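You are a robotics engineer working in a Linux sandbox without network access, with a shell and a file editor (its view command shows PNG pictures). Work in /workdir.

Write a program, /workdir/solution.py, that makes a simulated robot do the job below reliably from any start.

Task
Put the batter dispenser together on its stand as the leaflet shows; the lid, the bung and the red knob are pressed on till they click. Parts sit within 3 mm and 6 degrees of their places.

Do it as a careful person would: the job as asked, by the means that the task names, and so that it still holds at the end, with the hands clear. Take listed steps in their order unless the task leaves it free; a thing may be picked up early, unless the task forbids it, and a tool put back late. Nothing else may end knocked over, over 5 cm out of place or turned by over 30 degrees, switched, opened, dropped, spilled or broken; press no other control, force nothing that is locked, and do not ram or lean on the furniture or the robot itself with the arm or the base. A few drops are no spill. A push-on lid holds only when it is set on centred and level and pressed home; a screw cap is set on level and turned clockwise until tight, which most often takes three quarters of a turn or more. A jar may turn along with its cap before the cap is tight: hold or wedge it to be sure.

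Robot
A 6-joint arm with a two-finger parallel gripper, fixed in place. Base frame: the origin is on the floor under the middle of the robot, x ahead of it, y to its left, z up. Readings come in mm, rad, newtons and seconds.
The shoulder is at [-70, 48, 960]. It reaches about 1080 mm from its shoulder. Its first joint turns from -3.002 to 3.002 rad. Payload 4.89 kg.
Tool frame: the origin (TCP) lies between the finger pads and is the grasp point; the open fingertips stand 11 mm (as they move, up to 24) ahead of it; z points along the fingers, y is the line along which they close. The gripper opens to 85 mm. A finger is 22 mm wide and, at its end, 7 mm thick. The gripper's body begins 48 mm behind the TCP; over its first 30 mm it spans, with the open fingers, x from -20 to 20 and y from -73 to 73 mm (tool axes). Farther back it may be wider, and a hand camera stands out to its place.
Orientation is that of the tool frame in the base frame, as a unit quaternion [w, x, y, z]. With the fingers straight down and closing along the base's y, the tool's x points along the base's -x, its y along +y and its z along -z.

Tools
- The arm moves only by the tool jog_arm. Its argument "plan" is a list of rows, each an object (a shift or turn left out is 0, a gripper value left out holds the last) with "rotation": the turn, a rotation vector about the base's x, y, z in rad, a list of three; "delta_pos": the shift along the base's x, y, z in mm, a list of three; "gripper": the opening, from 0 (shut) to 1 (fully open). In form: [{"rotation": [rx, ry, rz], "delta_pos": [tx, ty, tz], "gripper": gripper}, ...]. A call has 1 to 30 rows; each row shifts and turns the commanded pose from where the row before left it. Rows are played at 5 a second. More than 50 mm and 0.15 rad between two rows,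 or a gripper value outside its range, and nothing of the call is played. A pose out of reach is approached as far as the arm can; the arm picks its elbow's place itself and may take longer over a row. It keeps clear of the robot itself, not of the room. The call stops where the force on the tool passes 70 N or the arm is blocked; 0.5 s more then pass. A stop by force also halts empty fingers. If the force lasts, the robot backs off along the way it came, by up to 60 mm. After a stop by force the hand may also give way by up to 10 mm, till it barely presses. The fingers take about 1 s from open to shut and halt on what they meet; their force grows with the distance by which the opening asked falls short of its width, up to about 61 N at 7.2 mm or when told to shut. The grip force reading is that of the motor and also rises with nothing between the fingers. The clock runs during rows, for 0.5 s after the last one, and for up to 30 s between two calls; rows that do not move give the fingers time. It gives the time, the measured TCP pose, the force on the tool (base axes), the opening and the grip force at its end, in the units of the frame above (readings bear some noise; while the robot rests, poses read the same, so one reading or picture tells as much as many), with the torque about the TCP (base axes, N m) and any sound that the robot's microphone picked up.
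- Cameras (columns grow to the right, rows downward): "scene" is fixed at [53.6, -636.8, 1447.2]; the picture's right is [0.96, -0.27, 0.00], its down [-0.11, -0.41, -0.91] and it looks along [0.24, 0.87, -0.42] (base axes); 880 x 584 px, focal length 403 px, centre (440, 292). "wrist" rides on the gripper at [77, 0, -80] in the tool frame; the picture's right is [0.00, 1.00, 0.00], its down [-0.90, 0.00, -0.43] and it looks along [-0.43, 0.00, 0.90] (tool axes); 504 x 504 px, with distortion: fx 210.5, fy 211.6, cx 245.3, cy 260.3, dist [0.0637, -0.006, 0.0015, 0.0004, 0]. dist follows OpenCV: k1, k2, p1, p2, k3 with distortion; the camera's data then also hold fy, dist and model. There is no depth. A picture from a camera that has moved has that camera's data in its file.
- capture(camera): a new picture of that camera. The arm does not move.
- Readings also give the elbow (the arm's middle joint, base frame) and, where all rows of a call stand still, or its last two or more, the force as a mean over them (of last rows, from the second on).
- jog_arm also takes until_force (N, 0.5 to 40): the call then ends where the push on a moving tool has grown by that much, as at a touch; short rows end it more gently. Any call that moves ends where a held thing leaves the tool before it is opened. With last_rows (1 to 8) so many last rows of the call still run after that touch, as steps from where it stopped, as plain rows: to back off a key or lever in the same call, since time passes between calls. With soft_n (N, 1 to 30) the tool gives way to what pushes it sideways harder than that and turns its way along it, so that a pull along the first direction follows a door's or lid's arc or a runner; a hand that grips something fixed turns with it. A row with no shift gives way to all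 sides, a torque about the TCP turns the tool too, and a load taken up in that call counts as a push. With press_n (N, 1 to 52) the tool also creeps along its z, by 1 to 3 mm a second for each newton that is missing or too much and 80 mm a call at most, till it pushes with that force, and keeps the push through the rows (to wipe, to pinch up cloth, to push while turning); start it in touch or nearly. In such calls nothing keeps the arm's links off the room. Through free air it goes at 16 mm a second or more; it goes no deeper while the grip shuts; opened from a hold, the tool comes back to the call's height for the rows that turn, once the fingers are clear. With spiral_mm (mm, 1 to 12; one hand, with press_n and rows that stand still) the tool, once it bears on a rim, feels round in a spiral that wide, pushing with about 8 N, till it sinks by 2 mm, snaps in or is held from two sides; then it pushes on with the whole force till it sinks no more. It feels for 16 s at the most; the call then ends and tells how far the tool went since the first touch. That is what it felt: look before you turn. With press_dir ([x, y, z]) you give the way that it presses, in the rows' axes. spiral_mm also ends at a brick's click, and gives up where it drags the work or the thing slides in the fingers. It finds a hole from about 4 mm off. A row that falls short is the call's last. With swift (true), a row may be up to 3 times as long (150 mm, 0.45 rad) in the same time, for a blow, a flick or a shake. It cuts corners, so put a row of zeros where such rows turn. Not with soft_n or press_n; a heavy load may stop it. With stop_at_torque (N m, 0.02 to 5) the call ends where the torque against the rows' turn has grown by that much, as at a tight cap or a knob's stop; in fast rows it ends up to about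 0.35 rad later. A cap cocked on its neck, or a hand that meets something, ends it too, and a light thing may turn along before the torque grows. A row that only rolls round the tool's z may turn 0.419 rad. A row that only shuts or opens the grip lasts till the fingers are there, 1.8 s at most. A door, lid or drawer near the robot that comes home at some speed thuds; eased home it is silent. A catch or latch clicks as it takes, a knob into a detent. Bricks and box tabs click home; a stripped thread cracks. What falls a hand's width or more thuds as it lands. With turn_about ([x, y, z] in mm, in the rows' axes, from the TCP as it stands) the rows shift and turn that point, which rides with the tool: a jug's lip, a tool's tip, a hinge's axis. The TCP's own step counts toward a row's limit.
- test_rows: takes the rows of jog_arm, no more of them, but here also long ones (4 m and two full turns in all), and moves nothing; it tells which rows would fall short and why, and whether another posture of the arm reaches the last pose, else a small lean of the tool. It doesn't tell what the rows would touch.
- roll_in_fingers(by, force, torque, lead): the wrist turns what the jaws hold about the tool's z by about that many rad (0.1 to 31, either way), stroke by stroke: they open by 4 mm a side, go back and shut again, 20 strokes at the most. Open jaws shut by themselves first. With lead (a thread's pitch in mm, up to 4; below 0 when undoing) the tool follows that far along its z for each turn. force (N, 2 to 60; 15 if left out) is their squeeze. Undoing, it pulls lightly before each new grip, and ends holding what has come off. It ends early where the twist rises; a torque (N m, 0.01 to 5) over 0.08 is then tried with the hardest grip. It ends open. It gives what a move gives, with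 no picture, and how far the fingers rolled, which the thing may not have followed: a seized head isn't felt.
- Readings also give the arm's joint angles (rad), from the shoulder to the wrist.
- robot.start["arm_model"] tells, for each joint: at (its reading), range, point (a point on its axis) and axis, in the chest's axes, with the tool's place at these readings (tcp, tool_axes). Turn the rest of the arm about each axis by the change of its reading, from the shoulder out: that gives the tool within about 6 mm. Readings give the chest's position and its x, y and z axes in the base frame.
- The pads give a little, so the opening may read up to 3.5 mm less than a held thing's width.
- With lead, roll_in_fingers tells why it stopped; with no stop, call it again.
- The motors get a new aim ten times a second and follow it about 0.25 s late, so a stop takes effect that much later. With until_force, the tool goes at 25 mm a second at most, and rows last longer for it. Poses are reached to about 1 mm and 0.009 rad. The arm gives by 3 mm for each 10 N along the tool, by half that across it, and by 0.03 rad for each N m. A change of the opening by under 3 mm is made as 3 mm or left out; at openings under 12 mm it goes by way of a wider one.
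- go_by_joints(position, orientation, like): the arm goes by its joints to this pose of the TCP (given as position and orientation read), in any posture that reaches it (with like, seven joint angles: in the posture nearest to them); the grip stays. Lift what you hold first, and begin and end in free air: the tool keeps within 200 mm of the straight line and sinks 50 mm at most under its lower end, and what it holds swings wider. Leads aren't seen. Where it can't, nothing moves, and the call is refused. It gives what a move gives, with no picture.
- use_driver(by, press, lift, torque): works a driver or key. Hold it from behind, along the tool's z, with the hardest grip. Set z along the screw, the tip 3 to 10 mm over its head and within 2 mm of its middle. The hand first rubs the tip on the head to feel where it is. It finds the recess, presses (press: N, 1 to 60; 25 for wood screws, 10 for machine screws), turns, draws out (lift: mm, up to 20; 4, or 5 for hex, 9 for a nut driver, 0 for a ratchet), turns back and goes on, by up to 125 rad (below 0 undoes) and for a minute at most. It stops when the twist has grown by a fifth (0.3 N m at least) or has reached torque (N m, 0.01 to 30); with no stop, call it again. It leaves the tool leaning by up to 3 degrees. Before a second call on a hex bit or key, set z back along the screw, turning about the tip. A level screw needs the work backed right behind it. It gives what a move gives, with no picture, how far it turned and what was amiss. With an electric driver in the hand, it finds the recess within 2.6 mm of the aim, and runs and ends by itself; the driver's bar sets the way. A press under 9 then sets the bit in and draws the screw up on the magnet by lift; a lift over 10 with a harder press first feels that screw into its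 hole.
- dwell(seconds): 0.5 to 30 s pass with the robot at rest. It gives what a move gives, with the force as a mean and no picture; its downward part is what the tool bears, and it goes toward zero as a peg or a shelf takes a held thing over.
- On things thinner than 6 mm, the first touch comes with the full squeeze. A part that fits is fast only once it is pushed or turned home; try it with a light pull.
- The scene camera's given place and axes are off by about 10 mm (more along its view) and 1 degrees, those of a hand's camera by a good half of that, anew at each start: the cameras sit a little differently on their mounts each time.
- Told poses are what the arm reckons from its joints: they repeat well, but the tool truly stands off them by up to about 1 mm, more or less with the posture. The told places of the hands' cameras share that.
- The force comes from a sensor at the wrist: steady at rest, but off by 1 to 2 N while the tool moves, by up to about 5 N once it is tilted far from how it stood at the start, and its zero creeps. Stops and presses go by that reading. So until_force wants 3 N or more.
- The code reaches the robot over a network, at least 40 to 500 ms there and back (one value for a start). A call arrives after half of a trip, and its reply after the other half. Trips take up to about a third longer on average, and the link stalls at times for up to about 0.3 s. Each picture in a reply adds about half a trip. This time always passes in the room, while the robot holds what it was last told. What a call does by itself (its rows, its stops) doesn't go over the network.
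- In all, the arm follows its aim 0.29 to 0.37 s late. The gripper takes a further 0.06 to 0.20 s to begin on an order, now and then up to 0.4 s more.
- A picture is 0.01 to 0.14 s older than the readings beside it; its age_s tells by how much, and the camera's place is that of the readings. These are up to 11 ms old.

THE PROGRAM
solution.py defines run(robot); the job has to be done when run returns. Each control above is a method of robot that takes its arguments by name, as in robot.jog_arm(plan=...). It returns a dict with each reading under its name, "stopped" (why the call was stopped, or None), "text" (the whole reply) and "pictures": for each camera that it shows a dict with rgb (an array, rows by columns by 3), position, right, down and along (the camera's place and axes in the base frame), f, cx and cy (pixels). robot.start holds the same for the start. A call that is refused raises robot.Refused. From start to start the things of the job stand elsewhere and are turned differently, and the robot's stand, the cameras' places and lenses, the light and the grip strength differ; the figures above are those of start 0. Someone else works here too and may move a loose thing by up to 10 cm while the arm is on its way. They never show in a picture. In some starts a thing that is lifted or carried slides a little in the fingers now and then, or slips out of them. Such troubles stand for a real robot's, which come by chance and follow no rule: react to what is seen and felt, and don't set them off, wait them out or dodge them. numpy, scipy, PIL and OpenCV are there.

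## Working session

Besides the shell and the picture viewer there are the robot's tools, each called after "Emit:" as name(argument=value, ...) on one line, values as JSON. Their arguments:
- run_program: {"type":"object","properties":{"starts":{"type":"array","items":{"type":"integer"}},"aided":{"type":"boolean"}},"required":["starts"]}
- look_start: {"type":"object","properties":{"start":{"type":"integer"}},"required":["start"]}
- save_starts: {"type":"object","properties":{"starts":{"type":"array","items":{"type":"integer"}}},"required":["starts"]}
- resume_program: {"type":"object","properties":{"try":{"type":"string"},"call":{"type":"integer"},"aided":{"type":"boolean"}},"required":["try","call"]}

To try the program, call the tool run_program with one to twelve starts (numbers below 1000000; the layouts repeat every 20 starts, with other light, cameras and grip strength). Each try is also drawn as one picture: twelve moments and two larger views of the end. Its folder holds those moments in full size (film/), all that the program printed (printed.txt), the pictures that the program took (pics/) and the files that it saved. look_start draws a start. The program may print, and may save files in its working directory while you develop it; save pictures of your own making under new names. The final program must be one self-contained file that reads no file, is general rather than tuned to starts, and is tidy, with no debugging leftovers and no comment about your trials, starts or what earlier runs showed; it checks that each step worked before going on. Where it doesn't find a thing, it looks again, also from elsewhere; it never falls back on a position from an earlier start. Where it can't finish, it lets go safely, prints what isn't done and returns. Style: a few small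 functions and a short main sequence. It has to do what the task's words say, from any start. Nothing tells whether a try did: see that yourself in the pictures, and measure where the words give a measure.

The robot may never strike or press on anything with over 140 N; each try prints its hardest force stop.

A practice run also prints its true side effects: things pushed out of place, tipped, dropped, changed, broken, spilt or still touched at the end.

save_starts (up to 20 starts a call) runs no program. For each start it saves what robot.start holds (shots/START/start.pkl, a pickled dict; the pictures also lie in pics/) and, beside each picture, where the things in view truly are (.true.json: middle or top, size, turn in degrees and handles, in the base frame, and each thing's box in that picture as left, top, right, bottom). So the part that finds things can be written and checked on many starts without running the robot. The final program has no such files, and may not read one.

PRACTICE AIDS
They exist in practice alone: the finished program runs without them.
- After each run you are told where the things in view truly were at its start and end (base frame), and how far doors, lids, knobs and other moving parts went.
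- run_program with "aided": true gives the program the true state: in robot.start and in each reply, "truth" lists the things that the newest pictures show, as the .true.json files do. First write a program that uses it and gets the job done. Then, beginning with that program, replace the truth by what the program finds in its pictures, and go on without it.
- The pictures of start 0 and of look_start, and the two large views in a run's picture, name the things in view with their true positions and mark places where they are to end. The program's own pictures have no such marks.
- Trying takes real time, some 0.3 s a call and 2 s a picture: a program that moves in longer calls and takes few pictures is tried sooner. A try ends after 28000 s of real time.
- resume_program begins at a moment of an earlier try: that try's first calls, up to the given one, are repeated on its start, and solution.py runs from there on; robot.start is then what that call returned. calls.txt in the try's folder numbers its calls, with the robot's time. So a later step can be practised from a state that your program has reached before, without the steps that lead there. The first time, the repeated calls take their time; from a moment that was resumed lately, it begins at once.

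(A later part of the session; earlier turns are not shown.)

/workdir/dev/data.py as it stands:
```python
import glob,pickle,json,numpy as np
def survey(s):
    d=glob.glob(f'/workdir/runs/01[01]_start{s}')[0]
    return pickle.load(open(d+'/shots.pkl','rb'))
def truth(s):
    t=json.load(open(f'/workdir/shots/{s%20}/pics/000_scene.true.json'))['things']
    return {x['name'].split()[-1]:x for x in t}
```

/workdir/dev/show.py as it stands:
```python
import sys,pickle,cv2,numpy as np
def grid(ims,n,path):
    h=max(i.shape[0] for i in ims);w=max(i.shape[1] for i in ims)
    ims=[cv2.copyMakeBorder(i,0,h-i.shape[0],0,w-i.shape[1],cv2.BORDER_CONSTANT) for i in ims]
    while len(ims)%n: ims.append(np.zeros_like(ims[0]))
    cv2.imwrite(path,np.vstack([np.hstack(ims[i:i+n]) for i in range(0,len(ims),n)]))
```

View /workdir/tmp/o.png

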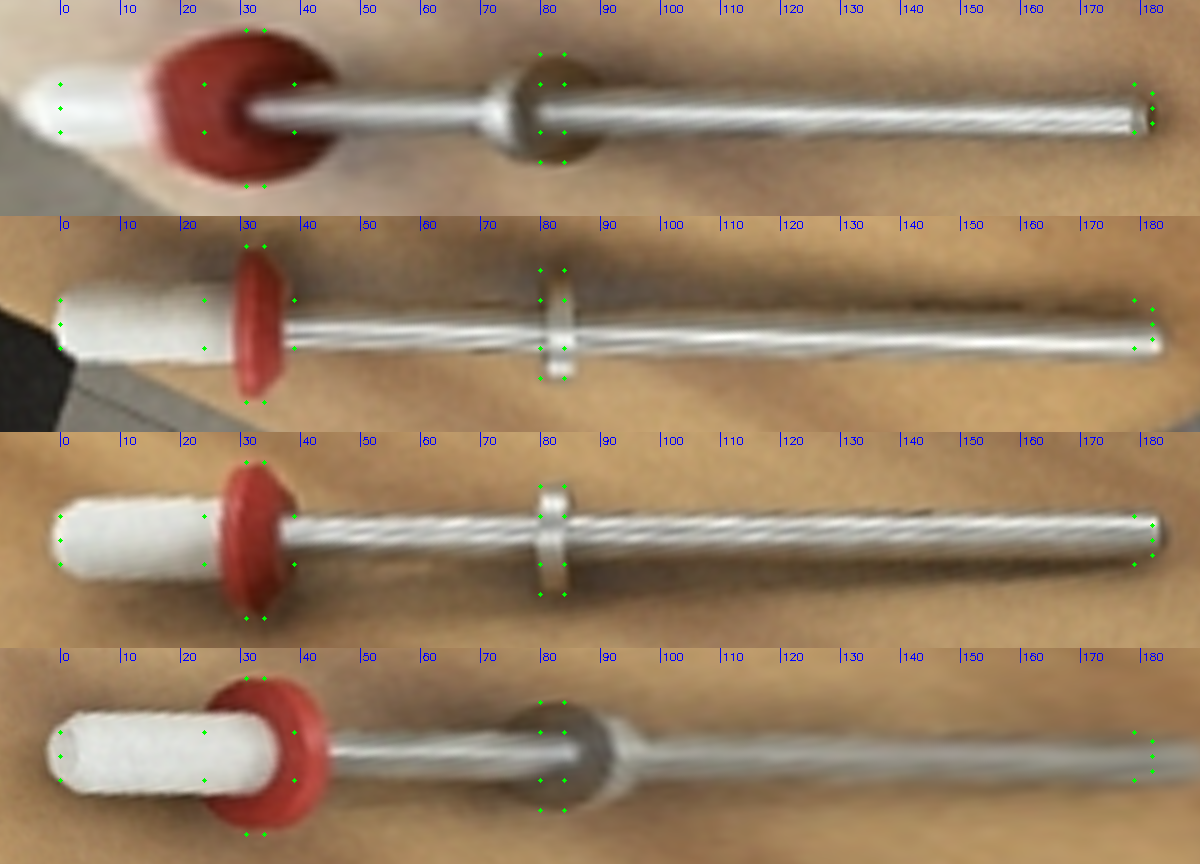

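```bash
cd /workdir && cat dev/src/1_shapes.py dev/src/2_vision.py
```

```text
"""Puts the batter dispenser together on its stand. Units: mm, degrees, newtons.

Every thing has a shape model. The models are fitted to the edges in the hand camera's pictures,
and the same models tell which grasps, views and ways are clear. Poses are 4 x 4 matrices, and a
"scene" is a dict from shape to pose.
"""
from dataclasses import dataclass
from functools import lru_cache
from itertools import cycle, product

import cv2
import numpy as np
from numpy.linalg import inv, norm
from scipy.optimize import minimize
from scipy.spatial.transform import Rotation

X, Y, Z = np.eye(3)
BENCH = 735.0                   # height of the bench top
BASE = np.array([60.0, 0, 0])   # a point on the arm's first axis


class Trouble(Exception):
    """A step did not work, and may be tried again."""


class Hopeless(Exception):
    """The job cannot be finished."""


# ---------------------------------------------------------------- poses

def unit(v):
    return v / (norm(v, axis=-1, keepdims=True) + 1e-12)


def pose(origin=(0, 0, 0), axes=np.eye(3)):
    T = np.eye(4)
    T[:3, 3], T[:3, :3] = origin, axes
    return T


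def turn(vector):
    return pose(axes=Rotation.from_rotvec(vector, degrees=True).as_matrix())


def turn_between(A, B):
    return Rotation.from_matrix(B[:3, :3] @ A[:3, :3].T).as_rotvec(degrees=True)


def apply(T, points):
    return points @ T[:3, :3].T + T[:3, 3]


def heading(degrees):
    return turn(Z * degrees)[:3, 0]


def bearing(v):
    return np.degrees(np.arctan2(v[1], v[0]))


def tilt(T):
    """How far a part's axis is from upright."""
    return np.degrees(np.arccos(np.clip(T[2, 2], -1, 1)))


def lean(tool):
    """How far the fingers are from pointing straight down."""
    return 180 - tilt(tool)


# ---------------------------------------------------------------- shapes

class Piece:
    """A profile of (radius, height) corners, swept round a point or round a rectangle."""

    def __init__(self, *profile, at=(0, 0), half=(0, 0)):
        self.profile, self.at, self.half = (np.array(v, float) for v in (profile, at, half))
        self.low, self.high = np.array([0, self.profile[:, 1].min() - 10]), self.profile.max(0) + 10
        inside = np.zeros(np.ceil((self.high - self.low)[::-1] * 4 + 1).astype(int), np.uint8)
        cv2.fillPoly(inside, [np.rint((self.profile - self.low) * 4).astype(np.int32)], 1)
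        outer, inner = (cv2.distanceTransform(m, cv2.DIST_L2, 0) for m in (1 - inside, inside))
        self.table = (outer - inner + inside) / 4

    def distance(self, points):
        across = np.maximum(np.abs(points[..., :2] - self.at) - self.half, 0)
        r, z = np.hypot(across[..., 0], across[..., 1]), points[..., 2]
        rc, zc = np.minimum(r, self.high[0]), np.clip(z, self.low[1], self.high[1])
        near = self.table[((zc - self.low[1]) * 4 + 0.5).astype(int), (rc * 4 + 0.5).astype(int)]
        return near + np.hypot(r - rc, z - zc)

    def ring(self, r, z, step):
        """Points round the piece at one place of the profile, and their outward directions."""
        rows = []
        for k, corner in enumerate(self.half * [(1, 1), (-1, 1), (-1, -1), (1, -1)]):
            out = heading(90 * k + 90)
            rows += [[*corner, 0, *heading(90 * (k + t))] for t in spaced(r * np.pi / 2, step)]
            if side := 2 * self.half[k % 2]:
                rows += [[*(np.r_[corner, 0] + np.cross(Z, out) * side * t), *out] for t in spaced(side, step)]
        core, out = np.hsplit(np.array(rows), 2)
        return core + out * r + [*self.at, z], out


def spaced(length, step):
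    count = max(1, round(length / step))
    return (np.arange(count) + 0.5) / count


def disc(r, z0, z1, **place):
    return Piece((0, z0), (r, z0), (r, z1), (0, z1), **place)


def tube(inner, r, z0, z1, **place):
    return Piece((inner, z0), (r, z0), (r, z1), (inner, z1), **place)


def block(x0, x1, y0, y1, z0, z1):
    return disc(1, z0, z1, at=((x0 + x1) / 2, (y0 + y1) / 2), half=(abs(x1 - x0) / 2 - 1, abs(y1 - y0) / 2 - 1))


class Shape:
    """Pieces joined to one rigid thing, with points on its skin, its creases and its round walls."""

    def __init__(self, name, pieces, step, colour=None, tilts=(0,), yaws=(0,), rolls=()):
        self.name, self.pieces, self.colour = name, pieces, colour
        self.postures = [turn(Z * yaw) @ turn(lying) for lying in [*np.outer(tilts, Y), *np.outer(rolls, X)]
                         for yaw in (yaws if lying.sum() % 180 or len(pieces) > 1 else (0,))]
        skin, creases, walls = [], [], [np.zeros((0, 5))]
        for piece in pieces:
            corners = piece.profile
            for before, a, b in zip(np.roll(corners, 1, 0), corners, np.roll(corners, -1, 0)):
                u, v = unit(a - before), unit(b - a)
                along = a + np.outer(spaced(norm(b - a), step), b - a)
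                if a[0] or b[0]:
                    skin += [piece.ring(r, z, 2 * step)[0] for r, z in [a, *along[1::2]]]
                if a[0] and u[0] * v[1] > u[1] * v[0]:
                    points, out = piece.ring(*a, step)
                    creases.append(np.c_[points, np.cross(Z, out), out * u[1] - Z * u[0], out * v[1] - Z * v[0]])
                if v[1] > 0.2 and not piece.half.any():
                    walls.append([[*piece.at, r, z, v[0] / v[1]] for r, z in along])
        self.skin, self.creases, self.walls = np.vstack(skin), np.vstack(creases), np.vstack(walls)
        self.middle, self.half = (self.skin.max(0) + self.skin.min(0)) / 2, np.ptp(self.skin, axis=0) / 2

    def distance(self, points):
        return np.min([piece.distance(points) for piece in self.pieces], 0)

    def edges(self, eye):
        """Points and directions of the edges that face an eye, all in the shape's own frame."""
        points, along, n1, n2 = np.hsplit(self.creases, 4)
        front1, front2 = (((eye - points) * n).sum(1) > 0 for n in (n1, n2))
        keep = (front1 != front2) | (front1 & ((n1 * n2).sum(1) < 0.65))
        points, along = [points[keep]], [along[keep]]
        x, y, r, z, slope = self.walls.T
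        cosine = (r + slope * (eye[2] - z)) / (np.hypot(eye[0] - x, eye[1] - y) + 1e-9)
        for side in (1, -1):
            a = np.arctan2(eye[1] - y, eye[0] - x) + side * np.arccos(np.clip(cosine, -1, 1))
            points.append(np.c_[x + r * np.cos(a), y + r * np.sin(a), z][abs(cosine) < 0.98])
            along.append(np.c_[slope * np.cos(a), slope * np.sin(a), np.ones_like(a)][abs(cosine) < 0.98])
        return np.vstack(points), unit(np.vstack(along))

    def hides(self, points, eye, margin):
        """Which points the shape hides from an eye, all in the shape's own frame."""
        way, hidden = unit(eye - points), np.zeros(len(points), bool)
        ends = (self.middle - points + np.array([[[-1]], [[1]]]) * (self.half + 8)) / (way + 1e-9)
        t, end = np.maximum(ends.min(0).max(1), 1), np.minimum(ends.max(0).min(1), norm(eye - points, axis=1) - 10)
        while (going := np.flatnonzero((t < end) & ~hidden)).size:
            ahead = t[going, None] + np.arange(16) * np.maximum(1, 0.05 * t[going, None])
            room = self.distance(points[going, None] + way[going, None] * ahead[..., None])
            hidden[going] = ((room < 0.025 * ahead + margin) & (ahead < end[going, None])).any(1)
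            t[going] = ahead[:, -1] + np.maximum(room[:, -1], 1)
        return hidden

    def centre(self, T):
        return apply(T, self.middle)

    def resting(self, posture, spot):
        """The pose in a given posture, with the middle over a spot and the lowest point at its height."""
        lowest = apply(posture, self.skin)[:, 2].min()
        return pose(spot - [*self.centre(posture)[:2], lowest], posture[:3, :3])


def distance(points, scene, limit):
    """How far each point is from the things of a scene; exact up to the limit."""
    nearest = np.full(points.shape[:-1], float(limit))
    for shape, T in scene.items():
        local = (points - T[:3, 3]) @ T[:3, :3]
        near = (np.abs(local - shape.middle) < shape.half + limit).all(-1)
        if near.any():
            nearest[near] = np.minimum(nearest[near], shape.distance(local[near]))
    return nearest


def without(scene, *shapes):
    return {shape: T for shape, T in scene.items() if shape not in shapes}


FINE, COARSE, FACING = range(0, 360, 8), range(0, 360, 20), range(-100, 10, 6)
SLAB = disc(14, 0, 8, half=(86, 116))
STAND = Shape('stand', [disc(24.5, 0, 15, half=(50.5, 63.5)), tube(53.5, 61, 150, 160, at=(0, -12)),
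                        disc(36, 14, 15.5, at=(0, -12)), disc(8, 15, 148, at=(0, 66)),
                        block(-11.5, 11.5, 47, 77, 148, 160)], 5, 'teal', yaws=FINE)
RACK = Shape('rack', [SLAB, tube(53.3, 61.2, 99.5, 108, at=(-5, 50)), tube(6.7, 13, 8, 34, at=(50, -75)),
                      *[disc(3, 8, 100, at=(-5, 50) + 56.5 * heading(a)[:2]) for a in (90, 210, 330)]],
             6, 'grey', yaws=FACING)
BOARD = Shape('board', [SLAB, disc(3.6, 8, 28, at=(-55, -80))], 6, 'grey', yaws=FACING)
LEAFLET = Shape('leaflet', [block(-298, 0, -212, 212, 0, 2)], 10, 'grey', (120,), range(0, 100, 5))
HOPPER = Shape('hopper', [Piece((6, 0), (8, 0), (8, 23), (52, 84), (52, 94), (57, 94), (57, 97), (52, 97),
                                (52, 129.5), (50.4, 129.5), (50.4, 85), (6, 24))], 4, 'dark', (0, 62, 99, 180), COARSE)
ROD = Shape('rod', [Piece((0, 0), (4, 0), (4, 24), (13, 31), (13, 34), (4, 39), (4, 80), (9, 80), (9, 84),
                          (4, 84), (4, 179), (2.5, 182), (0, 182))], 2.5, 'red', (0, 12, 24, 36, 50, 65, 80, 93), FINE)
VALVE = Z * 31   # the red part of the rod
SPRING = Shape('spring', [tube(6.5, 8, 0, 43)], 1.5, 'wire', (0, 90), range(0, 180, 10))
COIL = np.array([heading(137.5 * k) * 7 + Z * (1 + 41 * t) for k, t in enumerate(spaced(90, 1))])
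LID = Shape('lid', [Piece((8, 7), (47, 7), (47, 0), (50, 0), (50, 7), (54.8, 7), (54.8, 10.5), (13.5, 10.5),
                          (13.5, 33), (4.3, 33), (4.3, 14)), tube(10, 13.4, 10, 13.4, at=(34, 0))],
            2.5, 'teal', (0, 151, 180), COARSE)
BUNG = Shape('bung', [Piece((0, 0), (8.4, 0), (9.7, 7), (13.5, 7), (13.5, 10), (8, 10), (8, 24), (0, 24))],
             1.5, 'white', (0, 54, 111, 180), COARSE)
BAR = Shape('bar', [disc(10, 0, 14, half=(32, 0)), tube(5.5, 5.6, 0, 14)], 2, 'dark', (0, 14), range(0, 360, 10), (30, 90))
KNOB = Shape('knob', [Piece((4.3, 0), (8.8, 0), (12.5, 6.3), (14.1, 12.6), (12.8, 20.7), (7, 26.8), (0, 26.8),
                            (0, 13), (4.3, 13))], 1.5, 'red', (0, 60, 78, 99, 118, 137, 180), COARSE)


@lru_cache(maxsize=None)
def hand(gap):
    """The gripper at an opening, in the tool's frame."""
    y, tip = gap / 2, fingertip(gap)
    pieces = [disc(37.5, -242, -95), block(-20, 20, -64 - y / 4.5, 64 + y / 4.5, -92, -58),
              disc(20, -95, -48, half=(0, 10))]
    for s in (1, -1):
        pieces += [block(-11, 11, s * y, s * (y + 7), tip - 37.5, tip),
                   block(-7.5, 7.5, s * (y + 7), s * (y + 13), tip - 32, tip - 6),
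                   block(-14, 14, s * (y + 7), s * (y + 21), tip - 42, tip - 32),
                   block(-20, 20, s * (y + 5), s * (y + 31), -58, tip - 42)]
    return Shape('hand', pieces, 2.5)


def fingertip(gap):
    """How far the fingertips stand ahead of the TCP."""
    return np.sqrt(57.15 ** 2 - (gap / 2 - 5.2) ** 2) - 32.85


# ---------------------------------------------------------------- seeing

def blur(image, sigma):
    return cv2.GaussianBlur(image, (0, 0), sigma)


def ramp(value, zero, one):
    return np.clip((value - zero) / (one - zero), 0, 1).astype(np.float32)


def sample(image, pixels):
    return cv2.remap(image, pixels.astype(np.float32), None, cv2.INTER_LINEAR)


def colour_maps(image):
    """How well each pixel fits each colour. The dark grey fingers serve as the white balance."""
    lower = image[2 * len(image) // 3:].reshape(-1, 3)
    fingers = lower[lower.sum(1) <= np.percentile(lower.sum(1), 40)].mean(0) + 8
    image = np.clip(image * (fingers.mean() / fingers) ** 0.7, 0, 255).astype(np.float32)
    r, g, b = np.log(blur(image, 0.8) + 8).transpose(2, 0, 1)
    bright = b - cv2.morphologyEx(blur(b, 1), cv2.MORPH_OPEN, cv2.getStructuringElement(cv2.MORPH_ELLIPSE, (41, 41)))
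    fine = blur(np.abs(image - cv2.medianBlur(np.rint(image).astype(np.uint8), 7)).mean(2), 0.7)
    wood, teal, red = ramp(r - b, 0.22, 0.36), ramp(g - r, 0.18, 0.4), ramp(r - 2 * g + b, 0.15, 0.45)
    grey = (1 - wood) * (1 - teal)
    return {'wood': wood * (1 - red), 'red': red, 'teal': teal, 'grey': grey, 'dark': grey * ramp(r, 4.7, 4.4),
            'white': grey * ramp(bright, 0.08, 0.25) * ramp(g, 4.95, 5.2),
            'fine': ramp(cv2.morphologyEx(fine, cv2.MORPH_CLOSE, np.ones((5, 5))) - np.median(fine), 2, 7)}


class View:
    """A picture of the hand camera, with the pose and the opening of the hand."""

    def __init__(self, picture, tool, gap, mount):
        axes = Rotation.from_matrix(np.c_[picture['right'], picture['down'], picture['along']]).as_matrix()
        self.lens, self.tool, self.hand = picture, tool, {hand(round(gap)): tool}
        self.told = pose(picture['position'], axes)
        self.camera, self.fields = self.told @ mount, {}
        self.image = blur(picture['rgb'].astype(np.float32), 0.6)
        self.image *= 150 / np.percentile(self.image[:280].mean(2), 80)
        self.colours = colour_maps(self.image)

    def project(self, points):
        q = (points - self.camera[:3, 3]) @ self.camera[:3, :3]
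        x, y = (np.clip(q[..., i] / np.maximum(q[..., 2], 1), -1.6, 1.6) for i in (0, 1))
        lens, r2 = self.lens, x * x + y * y
        k1, k2, p1, p2 = lens['dist'][:4]
        k = 1 + r2 * (k1 + k2 * r2) + 2 * p1 * y + 2 * p2 * x
        return np.stack([(x * k + p2 * r2) * lens['f'] + lens['cx'], (y * k + p1 * r2) * lens['fy'] + lens['cy']], -1)

    def framed(self, pixels):
        return ((pixels > 4) & (pixels < np.array(self.image.shape[1::-1]) - 5)).all(-1)

    def sees(self, points, scene, margin=-0.5):
        """Which points lie in the picture with nothing in front of them."""
        seen, eye = self.framed(self.project(points)), self.camera[:3, 3]
        for shape, T in [*scene.items(), *self.hand.items()]:
            seen[seen] = ~shape.hides(apply(inv(T), points[seen]), apply(inv(T), eye), margin)
        return seen

    def outline(self, shape, T, scene):
        """The visible edge points of a shape, their pixels and their normals in the picture."""
        points, along = shape.edges(apply(inv(T), self.camera[:3, 3]))
        points, along = apply(T, points), along @ T[:3, :3].T
        seen = self.sees(points, {**scene, shape: T})
        pixels = self.project(points[seen])
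        normals = unit(self.project(points[seen] + 0.1 * along[seen]) - pixels)[:, ::-1] * [1, -1]
        return points[seen], pixels, normals

    def mark_wire(self, scene):
        """Notes where the picture shows fine detail that is not the edge of a known thing."""
        if 'wire' not in self.colours:
            free, scene = np.ones(self.image.shape[:2], np.float32), without(scene, SPRING)
            for shape, T in scene.items():
                for pixel in self.outline(shape, T, scene)[1]:
                    cv2.circle(free, np.rint(pixel).astype(int), 3, 0, -1)
            self.colours['wire'] = blur(self.colours['fine'] * free, 1.5) / (blur(free, 1.5) + 0.1)

    def field(self, sigma):
        """Edge directions as doubled-angle vectors, blurred so that a nearby guess still scores."""
        if sigma not in self.fields:
            dy, dx = np.gradient(self.image, axis=(0, 1))
            double = np.dstack([(dx * dx - dy * dy).mean(2), (2 * dx * dy).mean(2)])
            self.fields[sigma] = blur(double / (norm(double, axis=2, keepdims=True) + 25), sigma) * sigma
        return self.fields[sigma]

    def edges_near(self, pixels, normals, window):
        """For each pixel: how far along its normal the likeliest edge lies, and how clear it is."""
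        steps = np.arange(-window - 1, window + 1.1, 0.25)
        line = pixels[:, None] + normals[:, None] * steps[:, None]
        profile = sum(sample(self.image, line + k * normals[:, None, ::-1] * [1, -1]) for k in (-1, 0, 1)) / 3
        change = (profile[:, 4:] - profile[:, :-4]).reshape(len(pixels), len(steps) - 4, -1)
        slope = cv2.GaussianBlur(np.sqrt((change ** 2).mean(2)), (5, 1), 1)
        peak = (slope[:, 1:-1] >= slope[:, 2:]) & (slope[:, 1:-1] > slope[:, :-2])
        clear, steps = peak * ramp(slope[:, 1:-1], 2, 9), steps[3:-3]
        best = (clear * np.exp(-(steps / window) ** 2)).argmax(1)
        return steps[best], clear[np.arange(len(best)), best]


def nudged(T, pivot, x):
    """A pose shifted by x[:3] and turned by x[3:] in the frame of a pivot."""
    return pivot @ pose(x[:3]) @ turn(x[3:]) @ inv(pivot) @ T


def wire_cover(T, views, scene):
    """A function that tells how well copies of the spring's points, near a pose, cover a patch of wire."""
    patches = []
    for view in views:
        view.mark_wire(scene)
        wire, size = view.colours['wire'], 14 * view.lens['f'] / norm(SPRING.centre(T) - view.camera[:3, 3])
        patches.append((view, wire - blur(wire, size), view.sees(apply(T, COIL), without(scene, SPRING))))
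    count = sum(seen.sum() for *_, seen in patches) + 0.3 * len(COIL)
    return lambda copies: sum(sample(patch, view.project(copies)) @ seen for view, patch, seen in patches) * 1.6 / count


def fit_spring(T, views, scene, slack):
    """From afar the spring has no clear edges: it is moved about until it best covers a patch of wire."""
    cover, pivot = wire_cover(T, views, scene), pose(SPRING.centre(T))
    best = minimize(lambda x: 0.004 * x @ x - cover(apply(nudged(T, pivot, x * slack), COIL)[None])[0], np.zeros(6),
                    method='Nelder-Mead', options={'initial_simplex': np.eye(7, 6) / 2, 'xatol': 0.03, 'fatol': 0.001})
    return nudged(T, pivot, best.x * slack), -best.fun


def fit_edges(shape, T, views, scene, slack, windows, axes=np.eye(3)):
    """Draws a pose onto the edges in the views. Gives the pose and the share of its edges that were met.

    slack tells how far the pose is expected to be off along and about the axes. With twelve values
    the last six are for the camera's mount, and the views' cameras are corrected too.
    """
    slack, scene = np.array(slack, float), without(scene, shape)
    x, start, pivot, met = np.zeros(len(slack)), T, pose(shape.centre(T), axes), np.zeros(0)
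    cameras, probes = [view.camera for view in views], [nudged(np.eye(4), np.eye(4), e / 100) for e in np.eye(6)]
    for window in windows:
        rows = []
        for view in views:
            points, pixels, normals = view.outline(shape, T, scene)
            if len(points):
                moves = [pivot @ p @ inv(pivot) for p in probes] + [view.camera @ inv(p) @ inv(view.camera) for p in probes]
                slopes = [((view.project(apply(m, points)) - pixels) * normals).sum(1) * 100 for m in moves[:len(x)]]
                rows.append(np.c_[np.transpose(slopes), np.transpose(view.edges_near(pixels, normals, window))])
        if not rows:
            return T, 0.0
        slopes, off, clear = np.vstack(rows)[:, :-2], *np.vstack(rows)[:, -2:].T
        step = np.zeros_like(x)
        for _ in range(4):
            weighted = slopes.T * clear / (1 + ((off - slopes @ step) / (0.35 * window)) ** 2)
            step = np.linalg.solve(weighted @ slopes + np.diag(slack ** -2), weighted @ off - x / slack ** 2)
        x, met = x + step, clear * np.exp(-(off - slopes @ step) ** 2)
        T = nudged(start, pivot, x[:6])
        if len(x) > 6:
            for view, camera in zip(views, cameras):
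                view.camera = nudged(camera, camera, x[6:])
    return T, met.sum() / (len(met) + 10)


def fit(shape, T, views, scene, slack, windows=(4, 2.5, 1.5, 1.2)):
    """Fits a thing to some views. Gives its pose and a merit from 0 to 1."""
    return fit_spring(T, views, scene, slack) if shape is SPRING else fit_edges(shape, T, views, scene, slack, windows)


def scan(shape, T, views, offsets, step):
    """The best of a pose's shifted copies by how its edges line up, with a score."""
    score, count = np.zeros(len(offsets)), 20
    for view in views:
        points, _, normals = view.outline(shape, T, {})
        if len(points):
            some = slice(None, None, 1 + len(points) // 90)
            sigma = max(1, round(0.6 * step * view.lens['f'] / norm(shape.centre(T) - view.camera[:3, 3])))
            nx, ny = normals[some].T
            field = sample(view.field(sigma), view.project(points[some] + offsets[:, None]))
            score += (field * np.c_[nx * nx - ny * ny, 2 * nx * ny]).sum(2).mean(1) * len(points)
            count += len(points)
    return score.max() / count, pose(offsets[score.argmax()]) @ T


def scan_spring(starts, views, scene, offsets):
    """For each of some poses of the spring, the shifted copy that best covers wire, with a score."""
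    cover = wire_cover(starts[0], views, scene)
    scores = [cover(apply(T, COIL) + offsets[:, None]) for T in starts]
    return [(score.max(), pose(offsets[score.argmax()]) @ T) for score, T in zip(scores, starts)]


PLACES = np.stack(np.meshgrid(np.arange(-40, 1120, 4.0), np.arange(-40, 1120, 4.0), [BENCH]), -1)[:, :, 0]


def plan_view(colour, views, scene, height, area):
    """A map of a colour over an area of PLACES, at a height above the bench, as the views agree on it."""
    places = PLACES + Z * height
    maps = np.array([sample(view.colours[colour], view.project(places)) for view in views])
    hit = area & (maps.max(0) > 0.3)
    seen = np.array([view.sees(places[hit], scene, 2) for view in views])
    cover = np.zeros(hit.shape, np.float32)
    cover[hit] = (maps[:, hit] * seen).sum(0) / (seen.sum(0) + 0.7)
    return cover
```

```bash
cd /workdir && cat dev/src/3_search.py && cat dev/build.sh && cat dev/tools.py
```

```text
FIXED = (STAND, RACK, BOARD, LEAFLET)
SURE = 0.58
LEVEL, LOOSE, LYING = (20, 20, 0.5, 0.1, 0.1, 8), (10, 10, 10, 6, 6, 20), (4, 4, 1, 1, 1, 8)
WITH_MOUNT = (20, 20, 1.5, 0.1, 0.1, 8, 8, 8, 8, 0.7, 0.7, 0.7)
TIGHT, IN_HAND = (1, 1, 0.3, 0.5, 0.5, 0.5), (0.6, 0.3, 1.2, 0.5, 1, 1)
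# The size of each thing's patch of colour, and the heights at which it may lie.
CUES = {STAND: (35, 15), RACK: (70, 7), BOARD: (70, 7), LEAFLET: (70, 110), HOPPER: (25, 115, 55), ROD: (7, 28),
        SPRING: (7, 18), LID: (22, 13), BUNG: (7, 16), BAR: (9, 16), KNOB: (8, 16)}


def likely_spots(shape, views, scene, area, level, count):
    """Where the views agree on a patch of a shape's colour and size that no known thing accounts for."""
    size, *heights = CUES[shape]
    for height in heights:
        cover = plan_view(shape.colour, views, scene, level + height, area)
        (yy, xy), (_, xx) = (np.gradient(d) for d in np.gradient(blur(cover, size / 4)))
        patches = -(size / 4) ** 2 * (xx + yy + 0.7 * np.hypot(xx - yy, 2 * xy))
        for _ in range(count):
            best = np.unravel_index(patches.argmax(), patches.shape)
            if patches[best] > 0.02:
                yield PLACES[best] + Z * level, height
            patches[norm(PLACES - PLACES[best], axis=-1) < 2 * size + 8] = 0


def near(point, radius):
    return norm(PLACES[..., :2] - point[:2], axis=-1) < radius


def share_seen(shape, T, views, scene):
    """How much of a shape lies in the best of some views with nothing else in front of it."""
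    return max(view.sees(apply(T, shape.skin[::15]), without(scene, shape)).mean() for view in views)


def refit(shape, T, views, scene, windows=(4, 2.5, 1.5, 1.2)):
    """Fits a shape and rates the result by its edges and its colour."""
    T, met = fit(shape, T, views, scene, LEVEL if shape in FIXED else LYING if shape is SPRING else LOOSE, windows)
    points = apply(T, shape.skin[::1 + len(shape.skin) // 150])
    shares = [sample(view.colours[shape.colour], view.project(points)[None])[0][view.sees(points, {**scene, shape: T})]
              for view in views]
    share = np.concatenate(shares + [[0]]).mean()
    return T, met * min(1, 0.4 + 2 * share)


def orient_knob(T, views, scene):
    """The knob's outline hardly tells its ends apart: every posture is tried, and its hole has to show dark."""
    def merit(result):
        rings = apply(result[0], np.array([[heading(45 * k) * r for k in range(8)] for r in (1.2, 7)]))
        reds = [np.median(sample(view.image, view.project(rings))[..., 0], 1) for view in views]
        facing = [ramp(result[0][:3, 2] @ unit(rings[0, 0] - view.camera[:3, 3]), 0.15, 0.5) for view in views]
        return result[1] + 0.2 * sum(f * (0.8 - min(1, hole / (face + 1))) for f, (hole, face) in zip(facing, reds))

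    starts = [pose(KNOB.centre(T)) @ posture @ pose(-KNOB.middle) for posture in KNOB.postures]
    return max((refit(KNOB, start, views, scene) for start in starts[::2] + starts[-1:]), key=merit)[0]


def floor(spots, scene):
    """How far above the bench a thing rests at each of some spots on it."""
    fixed = {shape: T for shape, T in scene.items() if shape in FIXED}
    return np.max([height * (distance(spots + Z * (height - 4), fixed, 1) < 0) for height in (8, 15)], 0)


def search(shape, views, scene, area, level=0):
    """Tries a shape in all its postures at the likeliest spots on a level. Gives the best pose and its merit."""
    size, step = CUES[shape][0], float(np.clip(norm(shape.half) / 13, 2.5, 9))
    grid = step * np.arange(-round(1.5 * size / step), round(1.5 * size / step) + 1)
    offsets = np.array(list(product(grid, grid, (0,) if shape in (*FIXED, SPRING) else (0, 7, 14))))
    scene, found = without(scene, shape), [(None, 0.0)]
    for view in views if shape is SPRING else ():
        view.mark_wire(scene)
    for spot, height in likely_spots(shape, views, scene, area, level, 5):
        around = spot + Z * height + np.r_[np.eye(3), -np.eye(3)] * size
        best = sorted(views, key=lambda v: norm(v.camera[:3, 3] - spot) / (0.1 + v.sees(around, scene).mean()))[:4]
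        starts = [shape.resting(posture, spot) for posture in shape.postures]
        if shape is ROD:
            starts = [pose((spot - apply(T, VALVE)) * [1, 1, 0]) @ T for T in starts]
        if shape is SPRING:
            guesses = scan_spring(starts, best, scene, offsets + floor(spot + offsets, scene)[:, None] * Z)
        else:
            guesses = [scan(shape, T, best, offsets, step) for T in starts]
        for _, T in sorted(guesses, key=lambda guess: -guess[0])[:4]:
            found.append(refit(shape, T, best, scene, (2 * step ** 0.8, 4, 2.5, 1.5, 1.2)))
        if max(merit for _, merit in found) > SURE:
            break
    return max(found, key=lambda result: result[1])
#!/bin/bash
cd /workdir; cat dev/src/*.py > dev/main.py
if [ "$1" = clean ]; then cp dev/main.py solution.py; else cat dev/main.py dev/debug_tail.py > solution.py; fi
if [ "$1" = drop ]; then echo "_DROP = dict($2)" >> solution.py; cat dev/drops.py >> solution.py; fi
python -c "import solution" && wc -l solution.py
import sys,os,time,pickle;sys.path.insert(0,'/workdir/dev')
os.system('cat /workdir/dev/src/*.py > /workdir/dev/main.py')
import main
from main import *
from data import *
from show import grid
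cv2.setNumThreads(1)
def angle(a,b): return np.degrees(np.arccos(np.clip(unit(a)@unit(b),-1,1)))
ALL=dict(stand=STAND,rack=RACK,board=BOARD,leaflet=LEAFLET,hopper=HOPPER,rod=ROD,spring=SPRING,lid=LID,bung=BUNG,bar=BAR,knob=KNOB)
def tool_of(r):
    w,x,y,z=r['orientation'];return pose(r['position'],Rotation.from_quat([x,y,z,w]).as_matrix())
def mount_of(m): return pose(m[:3],Rotation.from_rotvec(m[3:]).as_matrix())
def views_of(sh,m): return [View(c['pictures']['wrist'],tool_of(r),r['finger_gap'],m) for n,r,c in sh]
def overlay(v,scene,centre=None,half=None,k=1,only=None):
    im=v.lens['rgb'][:,:,::-1].copy();o=np.zeros(2)
    if centre is not None:
        o=np.round(v.project(np.array(centre)[None])[0])-half
        im=cv2.warpAffine(im,np.array([[k,0,-o[0]*k],[0,k,-o[1]*k]],float),(int(2*half*k),)*2,flags=cv2.INTER_CUBIC)
    elif k!=1: im=cv2.warpAffine(im,np.array([[k,0,0],[0,k,0]],float),(int(504*k),)*2,flags=cv2.INTER_CUBIC)
    for s,T in scene.items():
        if only and s not in only: continue
        for u in (v.outline(s,T,scene)[1]-o)*k: cv2.circle(im,tuple(np.round(u*8).astype(int).tolist()),6,(0,255,0),-1,cv2.LINE_AA,3)
    return im
def desc(s,T): return f"{s.centre(T).round(1)} tilt {angle(T[:3,2],Z):.0f} yaw {bearing(T[:3,0]):.0f}"
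def load(run):
    return pickle.load(open(glob.glob(f'/workdir/runs/{run}*/log.pkl')[-1],'rb'))
def log_views(LOG,n0,n1,mount):
    out=[];r=None
    for i,(n,k,o) in enumerate(LOG[:n1]):
        if 'position' in o: r=o
        if n=='capture' and i>=n0: out.append(View(o['pictures']['wrist'],tool_of(r),r['finger_gap'],mount))
    return out
def scene_of(ev): return {ALL[k]:v for k,v in ev['scene'].items()}
```

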